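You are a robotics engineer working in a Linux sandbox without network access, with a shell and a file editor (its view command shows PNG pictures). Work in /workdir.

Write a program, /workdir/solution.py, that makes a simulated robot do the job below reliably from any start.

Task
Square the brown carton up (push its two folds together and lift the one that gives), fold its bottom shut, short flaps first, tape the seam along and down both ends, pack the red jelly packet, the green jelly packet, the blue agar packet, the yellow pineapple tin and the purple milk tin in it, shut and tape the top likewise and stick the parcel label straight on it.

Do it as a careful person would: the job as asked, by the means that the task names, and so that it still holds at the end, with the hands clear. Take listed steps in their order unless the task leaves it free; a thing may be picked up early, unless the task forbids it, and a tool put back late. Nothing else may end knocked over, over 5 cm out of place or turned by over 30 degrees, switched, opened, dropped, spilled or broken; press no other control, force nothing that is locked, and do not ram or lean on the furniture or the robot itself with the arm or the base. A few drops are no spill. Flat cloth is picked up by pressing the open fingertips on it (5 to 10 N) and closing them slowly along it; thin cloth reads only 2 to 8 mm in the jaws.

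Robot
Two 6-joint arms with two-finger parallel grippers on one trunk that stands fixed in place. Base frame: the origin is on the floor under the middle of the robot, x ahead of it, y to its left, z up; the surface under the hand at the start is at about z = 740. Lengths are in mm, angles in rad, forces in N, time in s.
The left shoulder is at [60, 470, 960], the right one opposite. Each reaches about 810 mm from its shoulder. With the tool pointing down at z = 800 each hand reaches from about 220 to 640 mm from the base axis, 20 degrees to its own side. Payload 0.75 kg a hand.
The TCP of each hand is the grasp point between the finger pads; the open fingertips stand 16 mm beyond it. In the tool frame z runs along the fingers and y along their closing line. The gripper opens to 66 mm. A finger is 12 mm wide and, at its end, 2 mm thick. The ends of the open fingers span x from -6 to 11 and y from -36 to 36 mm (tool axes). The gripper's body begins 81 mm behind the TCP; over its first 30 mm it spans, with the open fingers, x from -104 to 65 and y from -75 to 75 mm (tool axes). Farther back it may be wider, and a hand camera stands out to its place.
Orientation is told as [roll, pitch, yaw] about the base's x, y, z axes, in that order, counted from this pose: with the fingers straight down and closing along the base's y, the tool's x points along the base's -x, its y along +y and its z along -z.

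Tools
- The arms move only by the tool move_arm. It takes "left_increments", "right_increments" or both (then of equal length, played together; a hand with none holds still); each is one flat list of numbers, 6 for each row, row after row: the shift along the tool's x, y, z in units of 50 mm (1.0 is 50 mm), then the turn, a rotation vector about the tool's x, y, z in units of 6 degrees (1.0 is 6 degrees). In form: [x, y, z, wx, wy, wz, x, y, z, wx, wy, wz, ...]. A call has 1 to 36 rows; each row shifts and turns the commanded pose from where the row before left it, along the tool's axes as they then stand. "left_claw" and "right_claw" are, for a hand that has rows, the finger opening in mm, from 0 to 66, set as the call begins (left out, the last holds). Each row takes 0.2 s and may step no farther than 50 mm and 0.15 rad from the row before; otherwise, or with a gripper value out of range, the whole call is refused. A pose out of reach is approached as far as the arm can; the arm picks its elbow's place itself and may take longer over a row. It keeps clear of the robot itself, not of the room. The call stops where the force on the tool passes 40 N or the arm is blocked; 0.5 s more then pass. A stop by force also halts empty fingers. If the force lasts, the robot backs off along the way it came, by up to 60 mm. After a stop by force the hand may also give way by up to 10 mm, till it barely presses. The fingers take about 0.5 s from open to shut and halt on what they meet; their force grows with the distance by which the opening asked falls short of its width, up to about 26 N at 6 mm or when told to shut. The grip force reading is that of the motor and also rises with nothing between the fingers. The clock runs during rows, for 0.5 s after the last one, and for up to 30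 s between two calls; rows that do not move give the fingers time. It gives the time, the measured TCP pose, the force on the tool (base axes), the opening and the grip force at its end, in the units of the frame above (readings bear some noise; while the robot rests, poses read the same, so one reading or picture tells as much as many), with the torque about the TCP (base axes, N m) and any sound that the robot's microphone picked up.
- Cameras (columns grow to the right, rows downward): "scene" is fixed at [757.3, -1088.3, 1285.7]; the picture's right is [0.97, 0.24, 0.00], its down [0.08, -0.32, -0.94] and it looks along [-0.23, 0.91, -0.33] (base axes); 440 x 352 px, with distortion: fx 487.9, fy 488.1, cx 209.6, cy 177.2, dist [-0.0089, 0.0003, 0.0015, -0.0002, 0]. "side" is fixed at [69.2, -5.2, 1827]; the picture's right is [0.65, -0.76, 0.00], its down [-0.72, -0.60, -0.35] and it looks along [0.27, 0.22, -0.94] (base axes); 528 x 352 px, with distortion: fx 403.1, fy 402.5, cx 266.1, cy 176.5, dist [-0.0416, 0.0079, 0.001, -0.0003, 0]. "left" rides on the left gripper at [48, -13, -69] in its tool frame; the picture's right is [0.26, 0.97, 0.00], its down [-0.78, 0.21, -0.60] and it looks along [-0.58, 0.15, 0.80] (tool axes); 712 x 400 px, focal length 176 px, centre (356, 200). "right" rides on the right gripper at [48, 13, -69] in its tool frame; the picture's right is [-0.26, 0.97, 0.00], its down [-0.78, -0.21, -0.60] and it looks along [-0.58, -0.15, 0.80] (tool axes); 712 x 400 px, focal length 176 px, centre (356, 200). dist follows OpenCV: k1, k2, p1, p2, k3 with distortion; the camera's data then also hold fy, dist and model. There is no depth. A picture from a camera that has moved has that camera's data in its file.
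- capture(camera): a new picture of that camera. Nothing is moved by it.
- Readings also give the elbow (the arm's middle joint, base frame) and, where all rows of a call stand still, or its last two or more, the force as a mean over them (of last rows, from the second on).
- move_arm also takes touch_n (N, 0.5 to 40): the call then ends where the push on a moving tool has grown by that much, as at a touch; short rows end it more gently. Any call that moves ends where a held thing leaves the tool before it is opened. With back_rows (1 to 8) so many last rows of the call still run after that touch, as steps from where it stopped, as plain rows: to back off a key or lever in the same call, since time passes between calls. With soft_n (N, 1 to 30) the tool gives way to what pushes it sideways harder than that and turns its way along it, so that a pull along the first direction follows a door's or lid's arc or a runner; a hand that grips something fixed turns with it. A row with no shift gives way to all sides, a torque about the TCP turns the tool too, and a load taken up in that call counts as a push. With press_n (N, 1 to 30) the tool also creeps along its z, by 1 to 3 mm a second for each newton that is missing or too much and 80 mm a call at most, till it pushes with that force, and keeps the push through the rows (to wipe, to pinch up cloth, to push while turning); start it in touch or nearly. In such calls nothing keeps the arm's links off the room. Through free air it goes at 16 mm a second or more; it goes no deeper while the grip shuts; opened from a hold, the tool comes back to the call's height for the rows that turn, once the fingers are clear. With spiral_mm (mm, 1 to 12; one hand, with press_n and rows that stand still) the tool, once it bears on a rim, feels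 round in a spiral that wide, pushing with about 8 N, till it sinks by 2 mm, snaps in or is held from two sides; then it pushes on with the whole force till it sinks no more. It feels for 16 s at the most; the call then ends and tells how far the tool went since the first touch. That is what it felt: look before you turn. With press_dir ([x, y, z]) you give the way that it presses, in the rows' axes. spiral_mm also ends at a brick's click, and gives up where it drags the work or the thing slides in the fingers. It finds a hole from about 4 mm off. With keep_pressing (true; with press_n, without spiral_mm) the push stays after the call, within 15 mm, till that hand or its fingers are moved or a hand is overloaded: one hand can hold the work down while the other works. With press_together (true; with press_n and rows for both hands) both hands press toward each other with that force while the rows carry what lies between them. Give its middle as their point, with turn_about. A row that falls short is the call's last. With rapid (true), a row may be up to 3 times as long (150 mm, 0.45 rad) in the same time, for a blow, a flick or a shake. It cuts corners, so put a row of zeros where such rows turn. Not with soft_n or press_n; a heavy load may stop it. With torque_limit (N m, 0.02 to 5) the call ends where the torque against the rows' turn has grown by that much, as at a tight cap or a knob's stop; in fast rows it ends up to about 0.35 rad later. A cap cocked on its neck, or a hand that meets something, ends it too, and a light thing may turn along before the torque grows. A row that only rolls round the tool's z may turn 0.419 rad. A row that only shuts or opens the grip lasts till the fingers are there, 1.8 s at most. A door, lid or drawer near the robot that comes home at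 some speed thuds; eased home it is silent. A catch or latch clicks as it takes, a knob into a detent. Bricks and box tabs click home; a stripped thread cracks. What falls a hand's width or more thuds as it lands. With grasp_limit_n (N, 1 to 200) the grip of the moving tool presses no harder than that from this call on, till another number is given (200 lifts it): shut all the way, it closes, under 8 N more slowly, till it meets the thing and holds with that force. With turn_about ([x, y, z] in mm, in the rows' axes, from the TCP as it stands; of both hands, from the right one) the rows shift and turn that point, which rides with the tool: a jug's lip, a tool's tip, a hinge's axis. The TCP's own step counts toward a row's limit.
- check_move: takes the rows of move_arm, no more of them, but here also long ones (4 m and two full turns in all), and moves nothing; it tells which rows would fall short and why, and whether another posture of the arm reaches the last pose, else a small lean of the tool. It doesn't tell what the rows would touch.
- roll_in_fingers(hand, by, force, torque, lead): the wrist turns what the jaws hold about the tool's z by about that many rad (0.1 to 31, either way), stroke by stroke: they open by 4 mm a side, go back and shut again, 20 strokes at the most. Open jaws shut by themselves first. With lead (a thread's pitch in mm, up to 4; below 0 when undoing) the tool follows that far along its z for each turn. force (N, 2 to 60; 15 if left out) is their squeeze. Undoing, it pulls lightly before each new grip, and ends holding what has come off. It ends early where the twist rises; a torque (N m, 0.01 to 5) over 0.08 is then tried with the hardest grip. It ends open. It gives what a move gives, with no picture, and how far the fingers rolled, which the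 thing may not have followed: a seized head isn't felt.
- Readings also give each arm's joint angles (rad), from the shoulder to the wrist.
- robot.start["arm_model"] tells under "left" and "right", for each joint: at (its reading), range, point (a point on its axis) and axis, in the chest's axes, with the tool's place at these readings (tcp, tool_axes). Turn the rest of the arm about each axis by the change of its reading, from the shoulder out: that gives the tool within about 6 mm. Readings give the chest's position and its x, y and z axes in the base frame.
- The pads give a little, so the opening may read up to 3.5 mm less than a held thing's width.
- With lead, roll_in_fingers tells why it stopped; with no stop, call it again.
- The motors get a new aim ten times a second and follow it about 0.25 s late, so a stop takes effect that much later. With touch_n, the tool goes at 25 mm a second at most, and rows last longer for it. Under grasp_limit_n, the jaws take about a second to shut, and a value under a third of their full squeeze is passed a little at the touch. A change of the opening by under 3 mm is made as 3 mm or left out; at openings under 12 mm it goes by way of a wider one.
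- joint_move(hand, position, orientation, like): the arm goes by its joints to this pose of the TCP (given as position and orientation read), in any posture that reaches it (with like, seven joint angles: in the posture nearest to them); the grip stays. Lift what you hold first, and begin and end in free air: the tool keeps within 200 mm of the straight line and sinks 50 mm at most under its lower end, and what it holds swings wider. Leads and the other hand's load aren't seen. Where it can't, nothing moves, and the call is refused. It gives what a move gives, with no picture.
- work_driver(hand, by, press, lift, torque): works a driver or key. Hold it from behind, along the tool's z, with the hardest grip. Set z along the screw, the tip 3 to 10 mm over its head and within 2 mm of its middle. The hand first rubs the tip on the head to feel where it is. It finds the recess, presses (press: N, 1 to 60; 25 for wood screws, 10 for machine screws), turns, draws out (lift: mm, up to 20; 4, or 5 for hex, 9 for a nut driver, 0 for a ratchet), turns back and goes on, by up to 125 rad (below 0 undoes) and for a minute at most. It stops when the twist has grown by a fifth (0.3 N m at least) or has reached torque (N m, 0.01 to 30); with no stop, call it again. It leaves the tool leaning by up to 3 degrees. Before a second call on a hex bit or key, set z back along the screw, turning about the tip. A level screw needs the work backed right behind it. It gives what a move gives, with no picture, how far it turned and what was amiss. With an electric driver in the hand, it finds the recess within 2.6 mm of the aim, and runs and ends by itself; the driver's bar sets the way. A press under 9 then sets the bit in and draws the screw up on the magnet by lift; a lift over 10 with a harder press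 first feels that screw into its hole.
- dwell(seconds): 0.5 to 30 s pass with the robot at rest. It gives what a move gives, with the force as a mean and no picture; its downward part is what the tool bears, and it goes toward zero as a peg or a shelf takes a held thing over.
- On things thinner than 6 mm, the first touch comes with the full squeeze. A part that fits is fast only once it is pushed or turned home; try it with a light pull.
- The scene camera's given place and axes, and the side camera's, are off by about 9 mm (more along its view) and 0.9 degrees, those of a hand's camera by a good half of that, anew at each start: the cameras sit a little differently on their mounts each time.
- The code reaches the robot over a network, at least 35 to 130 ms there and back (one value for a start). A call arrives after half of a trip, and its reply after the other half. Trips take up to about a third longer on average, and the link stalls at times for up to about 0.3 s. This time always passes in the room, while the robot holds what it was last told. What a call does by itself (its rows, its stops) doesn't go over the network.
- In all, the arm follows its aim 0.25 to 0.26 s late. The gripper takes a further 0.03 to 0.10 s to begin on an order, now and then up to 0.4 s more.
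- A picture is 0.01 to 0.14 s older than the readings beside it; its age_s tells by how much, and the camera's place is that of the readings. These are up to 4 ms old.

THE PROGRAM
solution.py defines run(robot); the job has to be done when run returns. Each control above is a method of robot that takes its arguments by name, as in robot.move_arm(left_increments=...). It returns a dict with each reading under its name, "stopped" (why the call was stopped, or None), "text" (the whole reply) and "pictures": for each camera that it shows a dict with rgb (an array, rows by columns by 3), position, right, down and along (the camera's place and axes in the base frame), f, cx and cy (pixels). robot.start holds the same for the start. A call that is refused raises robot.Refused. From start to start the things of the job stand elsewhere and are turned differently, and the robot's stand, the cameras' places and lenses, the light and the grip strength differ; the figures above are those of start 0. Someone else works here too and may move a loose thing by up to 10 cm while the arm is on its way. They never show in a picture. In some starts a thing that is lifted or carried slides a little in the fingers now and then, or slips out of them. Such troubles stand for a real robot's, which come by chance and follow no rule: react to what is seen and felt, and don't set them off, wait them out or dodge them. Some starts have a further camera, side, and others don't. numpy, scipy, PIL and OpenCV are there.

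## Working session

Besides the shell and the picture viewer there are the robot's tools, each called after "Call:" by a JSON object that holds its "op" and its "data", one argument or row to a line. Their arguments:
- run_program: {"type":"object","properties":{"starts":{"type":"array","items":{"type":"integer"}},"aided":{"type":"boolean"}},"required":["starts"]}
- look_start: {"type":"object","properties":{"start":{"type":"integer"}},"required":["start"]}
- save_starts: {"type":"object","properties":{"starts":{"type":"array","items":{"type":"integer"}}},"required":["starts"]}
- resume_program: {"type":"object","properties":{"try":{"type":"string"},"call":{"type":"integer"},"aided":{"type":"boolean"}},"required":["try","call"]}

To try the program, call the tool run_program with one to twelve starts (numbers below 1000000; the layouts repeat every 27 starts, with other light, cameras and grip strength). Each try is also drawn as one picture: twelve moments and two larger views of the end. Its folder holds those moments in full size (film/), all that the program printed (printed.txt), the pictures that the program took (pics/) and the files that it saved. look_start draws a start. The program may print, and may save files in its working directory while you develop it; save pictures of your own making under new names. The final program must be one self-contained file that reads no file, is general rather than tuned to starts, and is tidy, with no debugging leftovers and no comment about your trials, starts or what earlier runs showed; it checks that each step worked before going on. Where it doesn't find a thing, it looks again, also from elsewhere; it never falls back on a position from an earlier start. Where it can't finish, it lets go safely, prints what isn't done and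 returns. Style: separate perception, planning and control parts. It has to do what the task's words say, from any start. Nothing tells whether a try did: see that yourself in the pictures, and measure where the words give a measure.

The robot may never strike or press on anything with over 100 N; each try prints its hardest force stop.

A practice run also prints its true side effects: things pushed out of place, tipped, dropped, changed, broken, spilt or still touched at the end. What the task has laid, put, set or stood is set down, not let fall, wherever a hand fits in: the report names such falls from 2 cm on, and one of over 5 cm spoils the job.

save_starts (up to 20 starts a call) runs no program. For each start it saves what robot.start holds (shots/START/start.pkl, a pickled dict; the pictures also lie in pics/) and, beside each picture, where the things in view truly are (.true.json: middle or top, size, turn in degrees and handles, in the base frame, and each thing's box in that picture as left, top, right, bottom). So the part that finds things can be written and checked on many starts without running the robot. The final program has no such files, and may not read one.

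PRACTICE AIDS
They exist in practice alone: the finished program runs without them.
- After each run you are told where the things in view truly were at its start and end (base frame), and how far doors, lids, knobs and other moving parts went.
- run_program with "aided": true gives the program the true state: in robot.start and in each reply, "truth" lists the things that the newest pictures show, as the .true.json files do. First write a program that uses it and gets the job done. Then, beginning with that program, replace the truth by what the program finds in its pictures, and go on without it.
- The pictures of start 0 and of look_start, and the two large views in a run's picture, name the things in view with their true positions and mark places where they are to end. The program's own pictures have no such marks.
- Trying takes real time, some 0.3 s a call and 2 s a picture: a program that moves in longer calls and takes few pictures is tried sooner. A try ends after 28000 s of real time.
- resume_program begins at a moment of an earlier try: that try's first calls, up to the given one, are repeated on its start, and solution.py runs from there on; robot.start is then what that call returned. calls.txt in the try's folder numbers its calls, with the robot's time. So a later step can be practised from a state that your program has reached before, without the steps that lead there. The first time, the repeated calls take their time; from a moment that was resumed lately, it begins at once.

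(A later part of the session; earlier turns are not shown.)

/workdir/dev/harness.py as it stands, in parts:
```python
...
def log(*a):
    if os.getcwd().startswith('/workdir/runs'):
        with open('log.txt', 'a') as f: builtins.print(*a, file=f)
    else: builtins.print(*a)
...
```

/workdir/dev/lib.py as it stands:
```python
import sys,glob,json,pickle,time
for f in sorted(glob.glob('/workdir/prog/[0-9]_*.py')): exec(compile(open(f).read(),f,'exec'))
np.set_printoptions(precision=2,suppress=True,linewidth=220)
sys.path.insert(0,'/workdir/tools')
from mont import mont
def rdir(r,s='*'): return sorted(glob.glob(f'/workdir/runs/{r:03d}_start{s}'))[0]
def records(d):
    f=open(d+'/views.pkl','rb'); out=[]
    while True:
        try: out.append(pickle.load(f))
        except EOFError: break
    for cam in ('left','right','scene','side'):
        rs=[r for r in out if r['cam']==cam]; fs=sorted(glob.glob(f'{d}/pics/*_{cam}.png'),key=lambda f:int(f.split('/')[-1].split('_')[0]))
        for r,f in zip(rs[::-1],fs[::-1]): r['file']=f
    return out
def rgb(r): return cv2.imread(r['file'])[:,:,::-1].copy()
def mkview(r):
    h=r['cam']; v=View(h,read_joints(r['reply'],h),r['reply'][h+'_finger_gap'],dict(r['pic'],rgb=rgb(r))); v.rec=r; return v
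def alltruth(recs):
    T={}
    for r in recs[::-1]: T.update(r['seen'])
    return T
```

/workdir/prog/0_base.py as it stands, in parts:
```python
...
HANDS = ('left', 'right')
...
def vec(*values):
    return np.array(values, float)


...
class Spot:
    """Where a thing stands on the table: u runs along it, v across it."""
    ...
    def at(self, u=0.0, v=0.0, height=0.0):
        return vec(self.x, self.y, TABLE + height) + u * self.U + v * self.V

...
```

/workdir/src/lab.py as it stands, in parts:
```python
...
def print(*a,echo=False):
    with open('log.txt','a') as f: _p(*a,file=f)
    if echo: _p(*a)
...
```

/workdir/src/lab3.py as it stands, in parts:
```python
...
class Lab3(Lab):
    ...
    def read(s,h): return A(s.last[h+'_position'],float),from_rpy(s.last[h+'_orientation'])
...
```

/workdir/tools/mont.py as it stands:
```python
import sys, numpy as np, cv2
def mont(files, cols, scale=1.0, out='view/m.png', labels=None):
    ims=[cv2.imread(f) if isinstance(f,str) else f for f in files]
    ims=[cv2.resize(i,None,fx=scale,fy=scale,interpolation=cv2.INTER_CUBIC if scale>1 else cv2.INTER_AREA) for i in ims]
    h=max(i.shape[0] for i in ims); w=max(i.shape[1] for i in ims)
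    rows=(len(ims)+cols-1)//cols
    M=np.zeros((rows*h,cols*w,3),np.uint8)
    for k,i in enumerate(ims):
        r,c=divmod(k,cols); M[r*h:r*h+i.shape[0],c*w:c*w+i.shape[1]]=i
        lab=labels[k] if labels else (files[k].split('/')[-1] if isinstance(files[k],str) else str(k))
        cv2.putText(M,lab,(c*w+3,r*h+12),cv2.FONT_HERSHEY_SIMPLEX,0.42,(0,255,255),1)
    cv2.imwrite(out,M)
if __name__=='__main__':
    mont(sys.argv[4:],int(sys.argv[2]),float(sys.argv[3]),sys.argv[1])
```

View /workdir/view/a.png

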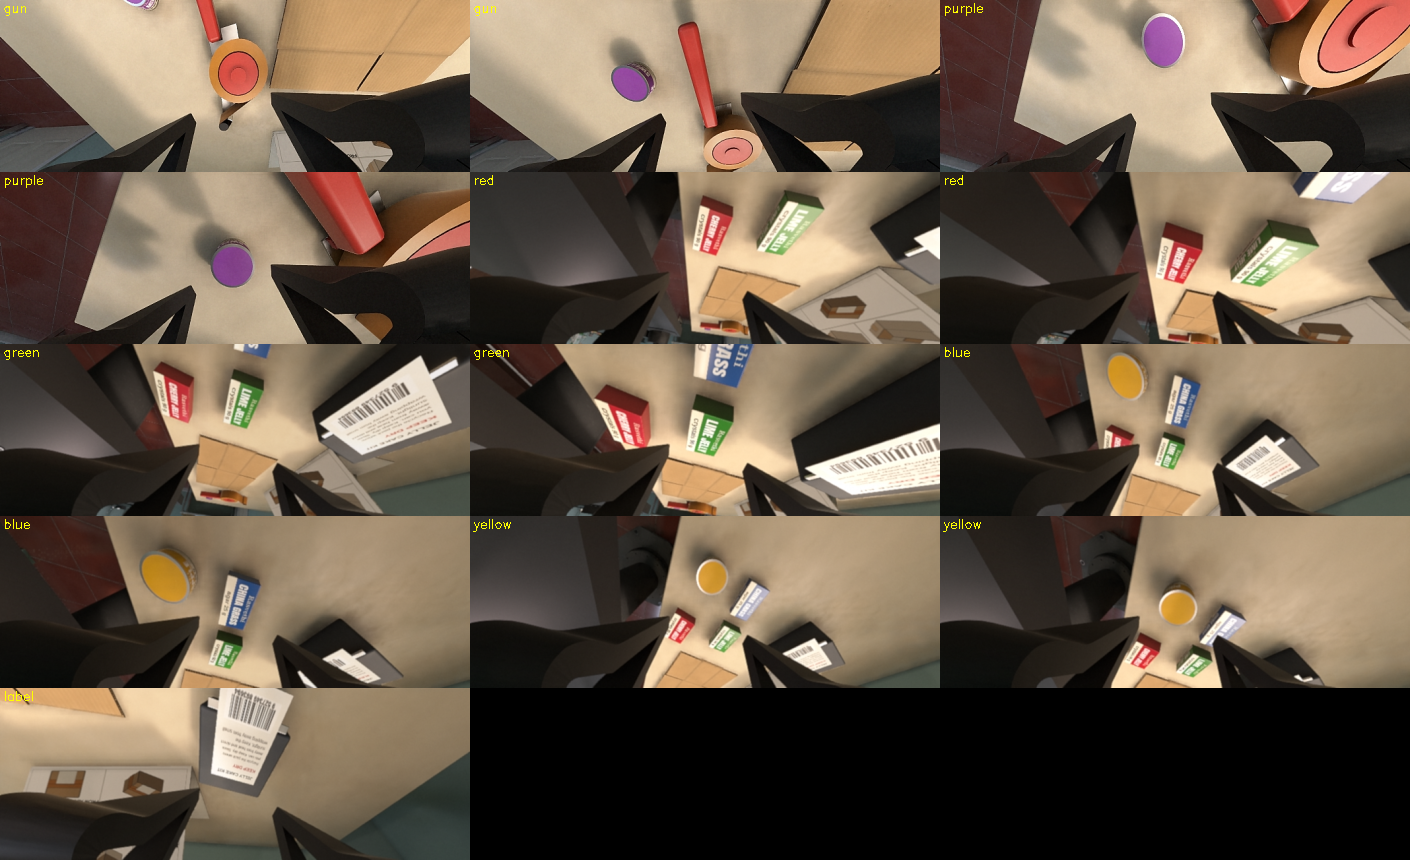

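Call:
{"op": "run_program", "data": {
  "starts": [42,56,64,72,48,79],
  "aided": true
}}

```text
start 42: the program ran to its end; ended at 68 s after 66 calls; force stops 0; side effects: none; picture: runs/075_start42/film.png
truly, at the start (base frame, mm): red jelly packet middle [324.0, 436.0, 755.0], turned -102.0 degrees; brown carton inside top [412.0, 205.0, 818.0], turned -124.0 degrees; green jelly packet middle [408.0, 388.0, 755.0], turned -86.0 degrees; blue agar packet middle [427.0, 555.0, 752.0], turned -81.0 degrees; yellow pineapple tin middle [338.0, 532.0, 758.0], turned -67.0 degrees; purple milk tin middle [359.0, -303.0, 757.0], turned -93.0 degrees; parcel label middle [524.0, 481.0, 815.0], turned -108.0 degrees; brown carton back bottom flap middle [291.0, 106.0, 751.0], turned to 0.0 degrees (shut 90.0, open 0.0); brown carton right wall middle [343.0, 34.0, 744.0], turned to 2.0 degrees (shut 90.0, open 0.0); brown carton back wall middle [361.0, 59.0, 751.0], turned to 178.0 degrees (shut 90.0, open 0.0); brown carton right top flap middle [410.0, -11.0, 744.0], turned to -0.0 degrees (shut 90.0, open 0.0); brown carton back top flap middle [430.0, 12.0, 751.0], turned to 0.0 degrees (shut 90.0, open 0.0); label feeder middle [549.0, 473.0, 777.0], turned -108.0 degrees; brown carton front bottom flap middle [376.0, 230.0, 742.0], turned to 0.0 degrees (shut 90.0, open 0.0); brown carton left bottom flap middle [396.0, 253.0, 748.0], turned to 0.0 degrees (shut 90.0, open 0.0); brown carton left wall middle [462.0, 208.0, 748.0], turned to 2.0 degrees (shut 90.0, open 0.0)
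truly, at the end (base frame, mm): brown carton middle [445.0, 183.0, 742.0], turned -124.0 degrees; red jelly packet middle [324.0, 436.0, 755.0], turned -102.0 degrees; brown carton inside top [412.0, 205.0, 818.0], turned -124.0 degrees; green jelly packet middle [408.0, 388.0, 755.0], turned -86.0 degrees; blue agar packet middle [427.0, 555.0, 752.0], turned -81.0 degrees; yellow pineapple tin middle [338.0, 532.0, 758.0], turned -67.0 degrees; purple milk tin middle [359.0, -303.0, 757.0], turned -93.0 degrees; parcel label middle [524.0, 481.0, 815.0], turned -108.0 degrees; label feeder middle [549.0, 473.0, 777.0], turned -108.0 degrees; red tape gun middle [460.0, -165.0, 769.0], turned 10.0 degrees; brown carton left bottom flap middle [396.0, 253.0, 748.0], turned to 0.0 degrees (shut 90.0, open 0.0); brown carton left wall middle [462.0, 208.0, 748.0], turned to 2.0 degrees (shut 90.0, open 0.0); brown carton front bottom flap middle [376.0, 230.0, 742.0], turned to 0.0 degrees (shut 90.0, open 0.0); brown carton left top flap middle [528.0, 163.0, 748.0], turned to 0.0 degrees (shut 90.0, open 0.0); brown carton right top flap middle [410.0, -11.0, 744.0], turned to -0.0 degrees (shut 90.0, open 0.0); carton leaflet middle [763.0, 183.0, 873.0], turned -90.0 degrees
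truly, parts that move: brown carton back bottom flap turns from 90 (shut) to 0 (open) degrees: 0 at the start, 0 to 0 on the way, 0 at the end; brown carton right wall turns from 90 (shut) to 0 (open) degrees: 2 at the start, 2 to 2 on the way, 2 at the end; brown carton back wall turns from 90 (shut) to 0 (open) degrees: 178 at the start, 178 to 178 on the way, 178 at the end; brown carton right top flap turns from 90 (shut) to 0 (open) degrees: -0 at the start, -0 to -0 on the way, -0 at the end; brown carton back top flap turns from 90 (shut) to 0 (open) degrees: 0 at the start, 0 to 0 on the way, 0 at the end; brown carton front bottom flap turns from 90 (shut) to 0 (open) degrees: 0 at the start, 0 to 0 on the way, 0 at the end; brown carton left bottom flap turns from 90 (shut) to 0 (open) degrees: 0 at the start, 0 to 0 on the way, 0 at the end; brown carton left wall turns from 90 (shut) to 0 (open) degrees: 2 at the start, 2 to 2 on the way, 2 at the end

start 56: the program ran to its end; ended at 67 s after 66 calls; force stops 0; side effects: none; picture: runs/075_start56/film.png
truly, at the start (base frame, mm): brown carton middle [465.0, 117.0, 742.0], turned -72.0 degrees; red jelly packet middle [325.0, 335.0, 755.0], turned -70.0 degrees; brown carton inside top [427.0, 105.0, 818.0], turned -72.0 degrees; green jelly packet middle [404.0, 353.0, 755.0], turned -93.0 degrees; blue agar packet middle [434.0, 491.0, 752.0], turned -98.0 degrees; yellow pineapple tin middle [319.0, 475.0, 758.0], turned -102.0 degrees; purple milk tin middle [363.0, -342.0, 757.0], turned -66.0 degrees; parcel label middle [514.0, 409.0, 815.0], turned -91.0 degrees; label feeder middle [540.0, 409.0, 777.0], turned -91.0 degrees; brown carton left wall middle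 [456.0, 145.0, 748.0], turned to 2.0 degrees (shut 90.0, open 0.0); brown carton left top flap middle [532.0, 169.0, 748.0], turned to 0.0 degrees (shut 90.0, open 0.0); brown carton left bottom flap middle [380.0, 121.0, 748.0], turned to 0.0 degrees (shut 90.0, open 0.0); brown carton front top flap middle [545.0, 142.0, 742.0], turned to 0.0 degrees (shut 90.0, open 0.0); brown carton front bottom flap middle [385.0, 91.0, 742.0], turned to 0.0 degrees (shut 90.0, open 0.0); red tape gun middle [460.0, -215.0, 769.0], turned 10.0 degrees
truly, at the end (base frame, mm): brown carton middle [465.0, 117.0, 742.0], turned -72.0 degrees; red jelly packet middle [325.0, 335.0, 755.0], turned -70.0 degrees; brown carton inside top [427.0, 105.0, 818.0], turned -72.0 degrees; green jelly packet middle [404.0, 353.0, 755.0], turned -93.0 degrees; blue agar packet middle [434.0, 491.0, 752.0], turned -98.0 degrees; yellow pineapple tin middle [319.0, 475.0, 758.0], turned -102.0 degrees; purple milk tin middle [363.0, -342.0, 757.0], turned -66.0 degrees; parcel label middle [514.0, 409.0, 815.0], turned -91.0 degrees; label feeder middle [540.0, 409.0, 777.0], turned -91.0 degrees; red tape gun middle [460.0, -215.0, 769.0], turned 10.0 degrees; brown carton left top flap middle [532.0, 169.0, 748.0], turned to 0.0 degrees (shut 90.0, open 0.0); brown carton left wall middle [456.0, 145.0, 748.0], turned to 2.0 degrees (shut 90.0, open 0.0); brown carton front top flap middle [545.0, 142.0, 742.0], turned to 0.0 degrees (shut 90.0, open 0.0); brown carton right bottom flap middle [443.0, -79.0, 744.0], turned to -0.0 degrees (shut 90.0, open 0.0); brown carton back bottom flap middle [431.0, -52.0, 751.0], turned to 0.0 degrees (shut 90.0, open 0.0); brown carton left bottom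 flap middle [380.0, 121.0, 748.0], turned to 0.0 degrees (shut 90.0, open 0.0)
truly, parts that move: brown carton left wall turns from 90 (shut) to 0 (open) degrees: 2 at the start, 2 to 2 on the way, 2 at the end; brown carton left top flap turns from 90 (shut) to 0 (open) degrees: 0 at the start, 0 to 0 on the way, 0 at the end; brown carton left bottom flap turns from 90 (shut) to 0 (open) degrees: 0 at the start, 0 to 0 on the way, 0 at the end; brown carton front top flap turns from 90 (shut) to 0 (open) degrees: 0 at the start, 0 to 0 on the way, 0 at the end; brown carton front bottom flap turns from 90 (shut) to 0 (open) degrees: 0 at the start, 0 to 0 on the way, 0 at the end; brown carton back top flap turns from 90 (shut) to 0 (open) degrees: 0 at the start, 0 to 0 on the way, 0 at the end; brown carton right bottom flap turns from 90 (shut) to 0 (open) degrees: -0 at the start, -0 to -0 on the way, -0 at the end; brown carton back bottom flap turns from 90 (shut) to 0 (open) degrees: 0 at the start, 0 to 0 on the way, 0 at the end

start 64: the program ran to its end; ended at 67 s after 66 calls; force stops 0; side effects: none; picture: runs/075_start64/film.png
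truly, at the start (base frame, mm): brown carton middle [519.0, -29.0, 742.0], turned -87.0 degrees; red jelly packet middle [349.0, 211.0, 755.0], turned -87.0 degrees; brown carton inside top [479.0, -31.0, 818.0], turned -87.0 degrees; green jelly packet middle [462.0, 190.0, 755.0], turned -93.0 degrees; blue agar packet middle [470.0, 316.0, 752.0], turned -99.0 degrees; yellow pineapple tin middle [366.0, 337.0, 758.0], turned -106.0 degrees; purple milk tin middle [429.0, -482.0, 757.0], turned -90.0 degrees; parcel label middle [574.0, 285.0, 815.0], turned -112.0 degrees; brown carton front bottom flap middle [435.0, -33.0, 742.0], turned to 0.0 degrees (shut 90.0, open 0.0); brown carton left bottom flap middle [437.0, -3.0, 748.0], turned to 0.0 degrees (shut 90.0, open 0.0); brown carton back bottom flap middle [442.0, -183.0, 751.0], turned to 0.0 degrees (shut 90.0, open 0.0); brown carton right bottom flap middle [448.0, -213.0, 744.0], turned to -0.0 degrees (shut 90.0, open 0.0); label feeder middle [598.0, 275.0, 777.0], turned -112.0 degrees; brown carton left wall middle [517.0, 1.0, 748.0], turned to 2.0 degrees (shut 90.0, open 0.0); brown carton back wall middle [526.0, -179.0, 751.0], turned to 178.0 degrees (shut 90.0, open 0.0); brown carton right wall middle [528.0, -209.0, 744.0], turned to 2.0 degrees (shut 90.0, open 0.0)
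truly, at the end (base frame, mm): brown carton middle [519.0, -29.0, 742.0], turned -87.0 degrees; red jelly packet middle [349.0, 211.0, 755.0], turned -87.0 degrees; brown carton inside top [479.0, -31.0, 818.0], turned -87.0 degrees; green jelly packet middle [462.0, 190.0, 755.0], turned -93.0 degrees; blue agar packet middle [470.0, 316.0, 752.0], turned -99.0 degrees; yellow pineapple tin middle [366.0, 337.0, 758.0], turned -106.0 degrees; purple milk tin middle [429.0, -482.0, 757.0], turned -90.0 degrees; parcel label middle [574.0, 285.0, 815.0], turned -112.0 degrees; label feeder middle [598.0, 275.0, 777.0], turned -112.0 degrees; red tape gun middle [510.0, -365.0, 769.0], turned 10.0 degrees; brown carton left top flap middle [597.0, 5.0, 748.0], turned to 0.0 degrees (shut 90.0, open 0.0); brown carton left wall middle [517.0, 1.0, 748.0], turned to 2.0 degrees (shut 90.0, open 0.0); brown carton right bottom flap middle [448.0, -213.0, 744.0], turned to -0.0 degrees (shut 90.0, open 0.0); brown carton front top flap middle [602.0, -25.0, 742.0], turned to 0.0 degrees (shut 90.0, open 0.0); brown carton right wall middle [528.0, -209.0, 744.0], turned to 2.0 degrees (shut 90.0, open 0.0); brown carton left bottom flap middle [437.0, -3.0, 748.0], turned to 0.0 degrees (shut 90.0, open 0.0)
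truly, parts that move: brown carton front bottom flap turns from 90 (shut) to 0 (open) degrees: 0 at the start, 0 to 0 on the way, 0 at the end; brown carton left bottom flap turns from 90 (shut) to 0 (open) degrees: 0 at the start, 0 to 0 on the way, 0 at the end; brown carton back bottom flap turns from 90 (shut) to 0 (open) degrees: 0 at the start, 0 to 0 on the way, 0 at the end; brown carton right bottom flap turns from 90 (shut) to 0 (open) degrees: -0 at the start, -0 to -0 on the way, -0 at the end; brown carton left wall turns from 90 (shut) to 0 (open) degrees: 2 at the start, 2 to 2 on the way, 2 at the end; brown carton back wall turns from 90 (shut) to 0 (open) degrees: 178 at the start, 178 to 178 on the way, 178 at the end; brown carton right wall turns from 90 (shut) to 0 (open) degrees: 2 at the start, 2 to 2 on the way, 2 at the end; brown carton back top flap turns from 90 (shut) to 0 (open) degrees: 0 at the start, 0 to 0 on the way, 0 at the end

start 72: the program ran to its end; ended at 69 s after 64 calls; force stops 0; side effects: none; picture: runs/075_start72/film.png
truly, at the start (base frame, mm): brown carton middle [497.0, 183.0, 742.0], turned -111.0 degrees; red jelly packet middle [362.0, 437.0, 755.0], turned -110.0 degrees; brown carton inside top [460.0, 197.0, 818.0], turned -111.0 degrees; green jelly packet middle [448.0, 411.0, 755.0], turned -86.0 degrees; blue agar packet middle [477.0, 528.0, 752.0], turned -67.0 degrees; yellow pineapple tin middle [351.0, 531.0, 758.0], turned -106.0 degrees; purple milk tin middle [423.0, -285.0, 757.0], turned -108.0 degrees; parcel label middle [577.0, 463.0, 815.0], turned -76.0 degrees; brown carton back bottom flap middle [364.0, 74.0, 751.0], turned to 0.0 degrees (shut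 90.0, open 0.0); brown carton right bottom flap middle [357.0, 44.0, 744.0], turned to -0.0 degrees (shut 90.0, open 0.0); label feeder middle [603.0, 469.0, 777.0], turned -76.0 degrees; brown carton back wall middle [442.0, 43.0, 751.0], turned to 178.0 degrees (shut 90.0, open 0.0); brown carton left bottom flap middle [433.0, 240.0, 748.0], turned to 0.0 degrees (shut 90.0, open 0.0); brown carton front bottom flap middle [419.0, 213.0, 742.0], turned to 0.0 degrees (shut 90.0, open 0.0); brown carton back top flap middle [521.0, 13.0, 751.0], turned to 0.0 degrees (shut 90.0, open 0.0); brown carton left wall middle [508.0, 211.0, 748.0], turned to 2.0 degrees (shut 90.0, open 0.0)
truly, at the end (base frame, mm): brown carton middle [497.0, 183.0, 742.0], turned -111.0 degrees; red jelly packet middle [362.0, 437.0, 755.0], turned -110.0 degrees; brown carton inside top [460.0, 197.0, 818.0], turned -111.0 degrees; green jelly packet middle [448.0, 411.0, 755.0], turned -86.0 degrees; blue agar packet middle [477.0, 528.0, 752.0], turned -67.0 degrees; yellow pineapple tin middle [351.0, 531.0, 758.0], turned -106.0 degrees; purple milk tin middle [423.0, -285.0, 757.0], turned -108.0 degrees; parcel label middle [577.0, 463.0, 815.0], turned -76.0 degrees; label feeder middle [603.0, 469.0, 777.0], turned -76.0 degrees; red tape gun middle [510.0, -165.0, 769.0], turned 10.0 degrees; brown carton left wall middle [508.0, 211.0, 748.0], turned to 2.0 degrees (shut 90.0, open 0.0); brown carton left bottom flap middle [433.0, 240.0, 748.0], turned to 0.0 degrees (shut 90.0, open 0.0); brown carton left top flap middle [582.0, 182.0, 748.0], turned to 0.0 degrees (shut 90.0, open 0.0); brown carton front bottom flap middle [419.0, 213.0, 742.0], turned to 0.0 degrees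 (shut 90.0, open 0.0); brown carton right top flap middle [506.0, -14.0, 744.0], turned to -0.0 degrees (shut 90.0, open 0.0); brown carton front top flap middle [575.0, 153.0, 742.0], turned to 0.0 degrees (shut 90.0, open 0.0)
truly, parts that move: brown carton back bottom flap turns from 90 (shut) to 0 (open) degrees: 0 at the start, 0 to 0 on the way, 0 at the end; brown carton right bottom flap turns from 90 (shut) to 0 (open) degrees: -0 at the start, -0 to -0 on the way, -0 at the end; brown carton back wall turns from 90 (shut) to 0 (open) degrees: 178 at the start, 178 to 178 on the way, 178 at the end; brown carton left bottom flap turns from 90 (shut) to 0 (open) degrees: 0 at the start, 0 to 0 on the way, 0 at the end; brown carton front bottom flap turns from 90 (shut) to 0 (open) degrees: 0 at the start, 0 to 0 on the way, 0 at the end; brown carton back top flap turns from 90 (shut) to 0 (open) degrees: 0 at the start, 0 to 0 on the way, 0 at the end; brown carton left wall turns from 90 (shut) to 0 (open) degrees: 2 at the start, 2 to 2 on the way, 2 at the end; brown carton left top flap turns from 90 (shut) to 0 (open) degrees: 0 at the start, 0 to 0 on the way, 0 at the end

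start 48: the program ran to its end; ended at 68 s after 66 calls; force stops 0; side effects: none; picture: runs/075_start48/film.png
truly, at the start (base frame, mm): brown carton middle [444.0, 28.0, 742.0], turned -118.0 degrees; red jelly packet middle [339.0, 282.0, 755.0], turned -77.0 degrees; brown carton inside top [409.0, 47.0, 818.0], turned -118.0 degrees; green jelly packet middle [414.0, 329.0, 755.0], turned -87.0 degrees; blue agar packet middle [436.0, 435.0, 752.0], turned -93.0 degrees; yellow pineapple tin middle [335.0, 406.0, 758.0], turned -94.0 degrees; purple milk tin middle [362.0, -395.0, 757.0], turned -99.0 degrees; parcel label middle [536.0, 391.0, 815.0], turned -107.0 degrees; brown carton back bottom flap middle [299.0, -64.0, 751.0], turned to 0.0 degrees (shut 90.0, open 0.0); brown carton back wall middle [373.0, -104.0, 751.0], turned to 178.0 degrees (shut 90.0, open 0.0); brown carton front bottom flap middle [370.0, 68.0, 742.0], turned to 0.0 degrees (shut 90.0, open 0.0); brown carton right bottom flap middle [289.0, -92.0, 744.0], turned to -0.0 degrees (shut 90.0, open 0.0); brown carton left bottom flap middle [388.0, 93.0, 748.0], turned to 0.0 degrees (shut 90.0, open 0.0); brown carton left wall middle [459.0, 55.0, 748.0], turned to 2.0 degrees (shut 90.0, open 0.0); brown carton back top flap middle [447.0, -143.0, 751.0], turned to 0.0 degrees (shut 90.0, open 0.0); brown carton front top flap middle [518.0, -11.0, 742.0], turned to 0.0 degrees (shut 90.0, open 0.0)
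truly, at the end (base frame, mm): brown carton middle [444.0, 28.0, 742.0], turned -118.0 degrees; red jelly packet middle [339.0, 282.0, 755.0], turned -77.0 degrees; brown carton inside top [409.0, 47.0, 818.0], turned -118.0 degrees; green jelly packet middle [414.0, 329.0, 755.0], turned -87.0 degrees; blue agar packet middle [436.0, 435.0, 752.0], turned -93.0 degrees; yellow pineapple tin middle [335.0, 406.0, 758.0], turned -94.0 degrees; purple milk tin middle [362.0, -395.0, 757.0], turned -99.0 degrees; parcel label middle [536.0, 391.0, 815.0], turned -107.0 degrees; label feeder middle [561.0, 383.0, 777.0], turned -107.0 degrees; red tape gun middle [460.0, -265.0, 769.0], turned 10.0 degrees; brown carton right top flap middle [429.0, -168.0, 744.0], turned to -0.0 degrees (shut 90.0, open 0.0); brown carton back top flap middle [447.0, -143.0, 751.0], turned to 0.0 degrees (shut 90.0, open 0.0); brown carton back wall middle [373.0, -104.0, 751.0], turned to 178.0 degrees (shut 90.0, open 0.0); brown carton left bottom flap middle [388.0, 93.0, 748.0], turned to 0.0 degrees (shut 90.0, open 0.0); brown carton right bottom flap middle [289.0, -92.0, 744.0], turned to -0.0 degrees (shut 90.0, open 0.0); brown carton left wall middle [459.0, 55.0, 748.0], turned to 2.0 degrees (shut 90.0, open 0.0)
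truly, parts that move: brown carton back bottom flap turns from 90 (shut) to 0 (open) degrees: 0 at the start, 0 to 0 on the way, 0 at the end; brown carton back wall turns from 90 (shut) to 0 (open) degrees: 178 at the start, 178 to 178 on the way, 178 at the end; brown carton front bottom flap turns from 90 (shut) to 0 (open) degrees: 0 at the start, 0 to 0 on the way, 0 at the end; brown carton right bottom flap turns from 90 (shut) to 0 (open) degrees: -0 at the start, -0 to -0 on the way, -0 at the end; brown carton left bottom flap turns from 90 (shut) to 0 (open) degrees: 0 at the start, 0 to 0 on the way, 0 at the end; brown carton left wall turns from 90 (shut) to 0 (open) degrees: 2 at the start, 2 to 2 on the way, 2 at the end; brown carton back top flap turns from 90 (shut) to 0 (open) degrees: 0 at the start, 0 to 0 on the way, 0 at the end; brown carton front top flap turns from 90 (shut) to 0 (open) degrees: 0 at the start, 0 to 0 on the way, 0 at the end

start 79: the program ran to its end; ended at 66 s after 66 calls; force stops 0; side effects: none; picture: runs/075_start79/film.png
truly, at the start (base frame, mm): brown carton middle [473.0, -40.0, 742.0], turned -86.0 degrees; red jelly packet middle [308.0, 233.0, 755.0], turned -90.0 degrees; brown carton inside top [434.0, -43.0, 818.0], turned -86.0 degrees; green jelly packet middle [408.0, 226.0, 755.0], turned -99.0 degrees; blue agar packet middle [388.0, 338.0, 752.0], turned -81.0 degrees; yellow pineapple tin middle [314.0, 325.0, 758.0], turned -75.0 degrees; purple milk tin middle [371.0, -487.0, 757.0], turned -74.0 degrees; parcel label middle [558.0, 215.0, 815.0], turned -97.0 degrees; brown carton left bottom flap middle [392.0, -16.0, 748.0], turned to 0.0 degrees (shut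 90.0, open 0.0); brown carton front bottom flap middle [390.0, -46.0, 742.0], turned to 0.0 degrees (shut 90.0, open 0.0); label feeder middle [584.0, 212.0, 777.0], turned -97.0 degrees; brown carton back bottom flap middle [401.0, -196.0, 751.0], turned to 0.0 degrees (shut 90.0, open 0.0); brown carton left wall middle [471.0, -10.0, 748.0], turned to 2.0 degrees (shut 90.0, open 0.0); brown carton back wall middle [484.0, -190.0, 751.0], turned to 178.0 degrees (shut 90.0, open 0.0); brown carton left top flap middle [551.0, -4.0, 748.0], turned to 0.0 degrees (shut 90.0, open 0.0); brown carton front top flap middle [557.0, -34.0, 742.0], turned to 0.0 degrees (shut 90.0, open 0.0)
truly, at the end (base frame, mm): brown carton middle [473.0, -40.0, 742.0], turned -86.0 degrees; red jelly packet middle [308.0, 233.0, 755.0], turned -90.0 degrees; brown carton inside top [434.0, -43.0, 818.0], turned -86.0 degrees; green jelly packet middle [408.0, 226.0, 755.0], turned -99.0 degrees; blue agar packet middle [388.0, 338.0, 752.0], turned -81.0 degrees; yellow pineapple tin middle [314.0, 325.0, 758.0], turned -75.0 degrees; purple milk tin middle [371.0, -487.0, 757.0], turned -74.0 degrees; parcel label middle [558.0, 215.0, 815.0], turned -97.0 degrees; label feeder middle [584.0, 212.0, 777.0], turned -97.0 degrees; red tape gun middle [460.0, -365.0, 769.0], turned 10.0 degrees; brown carton left top flap middle [551.0, -4.0, 748.0], turned to 0.0 degrees (shut 90.0, open 0.0); brown carton left wall middle [471.0, -10.0, 748.0], turned to 2.0 degrees (shut 90.0, open 0.0); brown carton front top flap middle [557.0, -34.0, 742.0], turned to 0.0 degrees (shut 90.0, open 0.0); brown carton left bottom flap middle [392.0, -16.0, 748.0], turned to 0.0 degrees (shut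 90.0, open 0.0); brown carton right bottom flap middle [407.0, -226.0, 744.0], turned to -0.0 degrees (shut 90.0, open 0.0); carton leaflet middle [775.0, -68.0, 873.0], turned -94.0 degrees
truly, parts that move: brown carton left bottom flap turns from 90 (shut) to 0 (open) degrees: 0 at the start, 0 to 0 on the way, 0 at the end; brown carton front bottom flap turns from 90 (shut) to 0 (open) degrees: 0 at the start, 0 to 0 on the way, 0 at the end; brown carton back bottom flap turns from 90 (shut) to 0 (open) degrees: 0 at the start, 0 to 0 on the way, 0 at the end; brown carton left wall turns from 90 (shut) to 0 (open) degrees: 2 at the start, 2 to 2 on the way, 2 at the end; brown carton back wall turns from 90 (shut) to 0 (open) degrees: 178 at the start, 178 to 178 on the way, 178 at the end; brown carton left top flap turns from 90 (shut) to 0 (open) degrees: 0 at the start, 0 to 0 on the way, 0 at the end; brown carton front top flap turns from 90 (shut) to 0 (open) degrees: 0 at the start, 0 to 0 on the way, 0 at the end; brown carton back top flap turns from 90 (shut) to 0 (open) degrees: 0 at the start, 0 to 0 on the way, 0 at the end
```

```bash
cd /workdir; grep -h skip runs/075*/log.txt; python3 - <<'P'
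exec(open('/workdir/dev/lib.py').read())
ims=[];tags=[]
for s in (42,56,64,72,48,79):
    R=records(rdir(75,s))
    for i in (2,11,16,21): ims.append(rgb(R[i])[:250,:,::-1]); tags.append(f'{s} {i}')
mont(ims,4,.5,'/workdir/view/a.png',tags)
# finger masks
for h in HANDS:
    st=[rgb(r).astype(np.float32) for s in (42,56,64,72,48,79) for r in records(rdir(75,s)) if r['cam']==h]
    cv2.imwrite(f'/tmp/med_{h}.png',np.clip(np.mean(st,0)*1.6,0,255)[:,:,::-1])
a=cv2.imread('/workdir/view/a.png'); b=np.hstack([cv2.imread(f'/tmp/med_{h}.png') for h in HANDS])
for x in range(0,1424,50): cv2.line(b,(x if x<712 else 712+(x-750),0),(x if x<712 else 712+(x-750),399),(0,90,0),1)
for y in range(0,400,50): cv2.line(b,(0,y),(1423,y),(0,90,0),1)
cv2.imwrite('/workdir/view/a.png',np.vstack([a[:,:1424],b]))
P
```

```text
skip gun the right hand cannot reach [540.0, -160.0, 959.0][ WARN:0@4.320] global loadsave.cpp:1063 imwrite_ Unsupported depth image for selected encoder is fallbacked to CV_8U.
```

View /workdir/view/a.png

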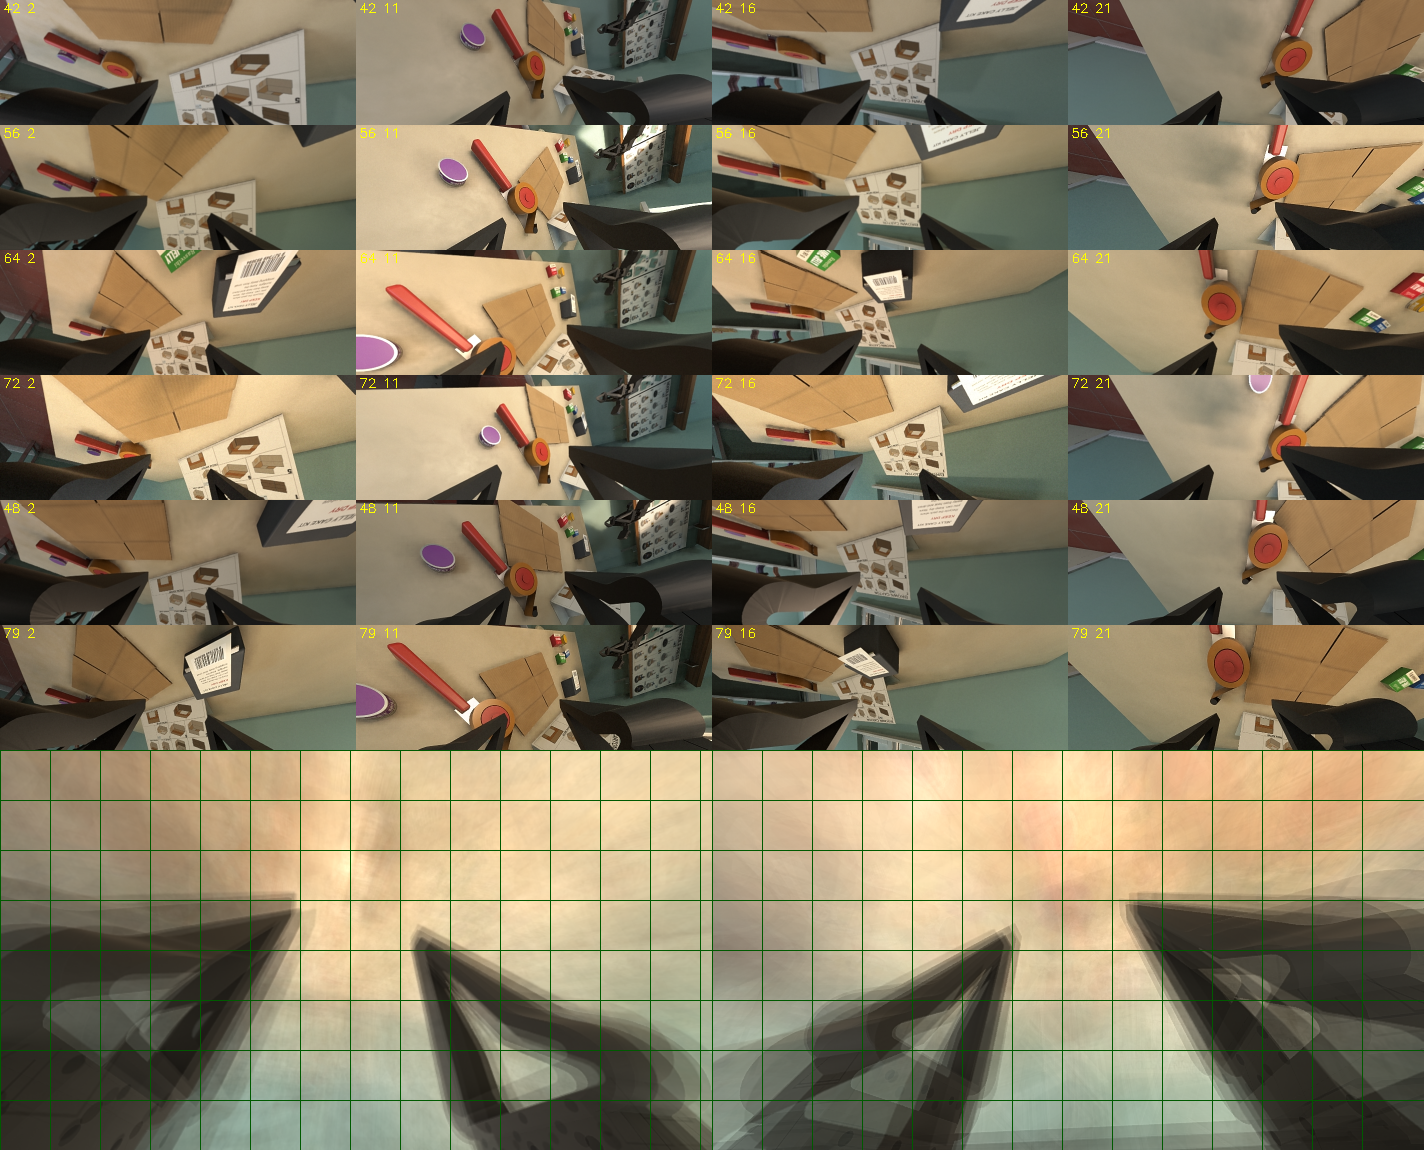

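```bash
cd /workdir; cat > /tmp/col.py <<'P'
exec(open('/workdir/dev/lib.py').read())
def pj(r,Xs):
    c=r['pic']; Yc=(Xs-vec(*c['position']))@np.array([c['right'],c['down'],c['along']]).T
    u=vec(355.5,199.5)+175.8*Yc[:,:2]/np.maximum(Yc[:,2:],1); ok=(Yc[:,2]>30)&(u[:,0]>0)&(u[:,0]<711)&(u[:,1]>0)&(u[:,1]<125)
    return u[ok].astype(int)
rng=np.random.default_rng(0)
for run,s in [(74,7)]+[(75,s) for s in (42,56,64,72,48,79)]:
    R=records(rdir(run,s)); T=alltruth(R); t=T['brown carton']; S=Spot(*t['centre'][:2],t['yaw'])
    C=np.array([S.at(u,v,10) for u,v in zip(rng.uniform(-70,220,500),rng.uniform(-85,85,500))])
    B=np.array([S.at(u,v*k,0) for u,v,k in zip(rng.uniform(-100,250,500),rng.uniform(150,180,500),rng.choice([-1,1],500))]); B=B[B[:,0]>310]
    for h in HANDS:
        out=[]
        for P in (B,C):
            px=np.concatenate([cv2.blur(rgb(r),(3,3))[u[:,1],u[:,0]] for r in R if r['cam']==h and r['tag']=='survey' for u in [pj(r,P)]]).astype(float)+3
            px=px[px.max(1)>60]
            a=np.log(px[:,0]/px[:,1]); b=np.log(px[:,1]/px[:,2])
            out.append(f"G{np.percentile(px[:,1],[5,50,95]).astype(int)} a{np.percentile(a,[5,50,95])} b{np.percentile(b,[5,50,95])}")
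        print(s,h[0],' | '.join(out))
P
python3 /tmp/col.py
```

```text
7 l G[159 169 187] a[0.14 0.14 0.15] b[0.21 0.22 0.24] | G[140 158 168] a[0.26 0.27 0.28] b[0.39 0.41 0.42]
7 r G[158 176 200] a[0.1  0.11 0.12] b[0.16 0.18 0.2 ] | G[144 160 181] a[0.23 0.24 0.25] b[0.35 0.37 0.39]
42 l G[ 55 153 166] a[0.08 0.1  0.34] b[0.16 0.19 0.47] | G[ 95 115 130] a[0.22 0.24 0.26] b[0.35 0.37 0.38]
42 r G[ 51 148 162] a[0.11 0.12 1.1 ] b[0.19 0.22 0.84] | G[ 94 113 122] a[0.22 0.26 0.28] b[0.35 0.39 0.42]
56 l G[156 182 202] a[0.1  0.12 0.13] b[0.23 0.25 0.28] | G[116 138 148] a[0.24 0.25 0.26] b[0.45 0.47 0.49]
56 r G[162 191 211] a[0.09 0.12 0.14] b[0.16 0.24 0.26] | G[123 149 198] a[0.13 0.25 0.27] b[0.25 0.44 0.47]
64 l G[148 177 185] a[0.15 0.17 0.18] b[0.23 0.27 0.29] | G[113 126 136] a[0.29 0.31 0.32] b[0.46 0.49 0.52]
64 r G[147 195 214] a[0.1  0.15 0.19] b[0.17 0.28 0.33] | G[130 148 185] a[0.17 0.28 0.29] b[0.31 0.48 0.5 ]
72 l G[156 204 236] a[0.08 0.14 0.27] b[0.25 0.28 0.49] | G[145 162 174] a[0.26 0.27 0.28] b[0.46 0.48 0.51]
72 r G[ 73 202 227] a[0.1  0.12 1.04] b[0.2  0.23 0.47] | G[141 158 181] a[0.14 0.25 0.26] b[0.26 0.43 0.45]
48 l G[ 44 136 165] a[0.11 0.14 0.54] b[0.19 0.27 1.1 ] | G[ 77 109 123] a[0.16 0.29 0.31] b[0.23 0.44 0.46]
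48 r G[ 44 128 153] a[0.1  0.13 1.15] b[0.16 0.25 0.87] | G[ 98 110 128] a[0.24 0.27 0.28] b[0.38 0.42 0.45]
79 l G[119 145 181] a[0.11 0.13 0.15] b[0.21 0.27 0.32] | G[ 83 105 144] a[0.27 0.29 0.3 ] b[0.45 0.49 0.52]
79 r G[121 147 167] a[0.12 0.15 0.17] b[0.28 0.31 0.36] | G[101 111 120] a[0.28 0.3  0.32] b[0.48 0.51 0.55]
```

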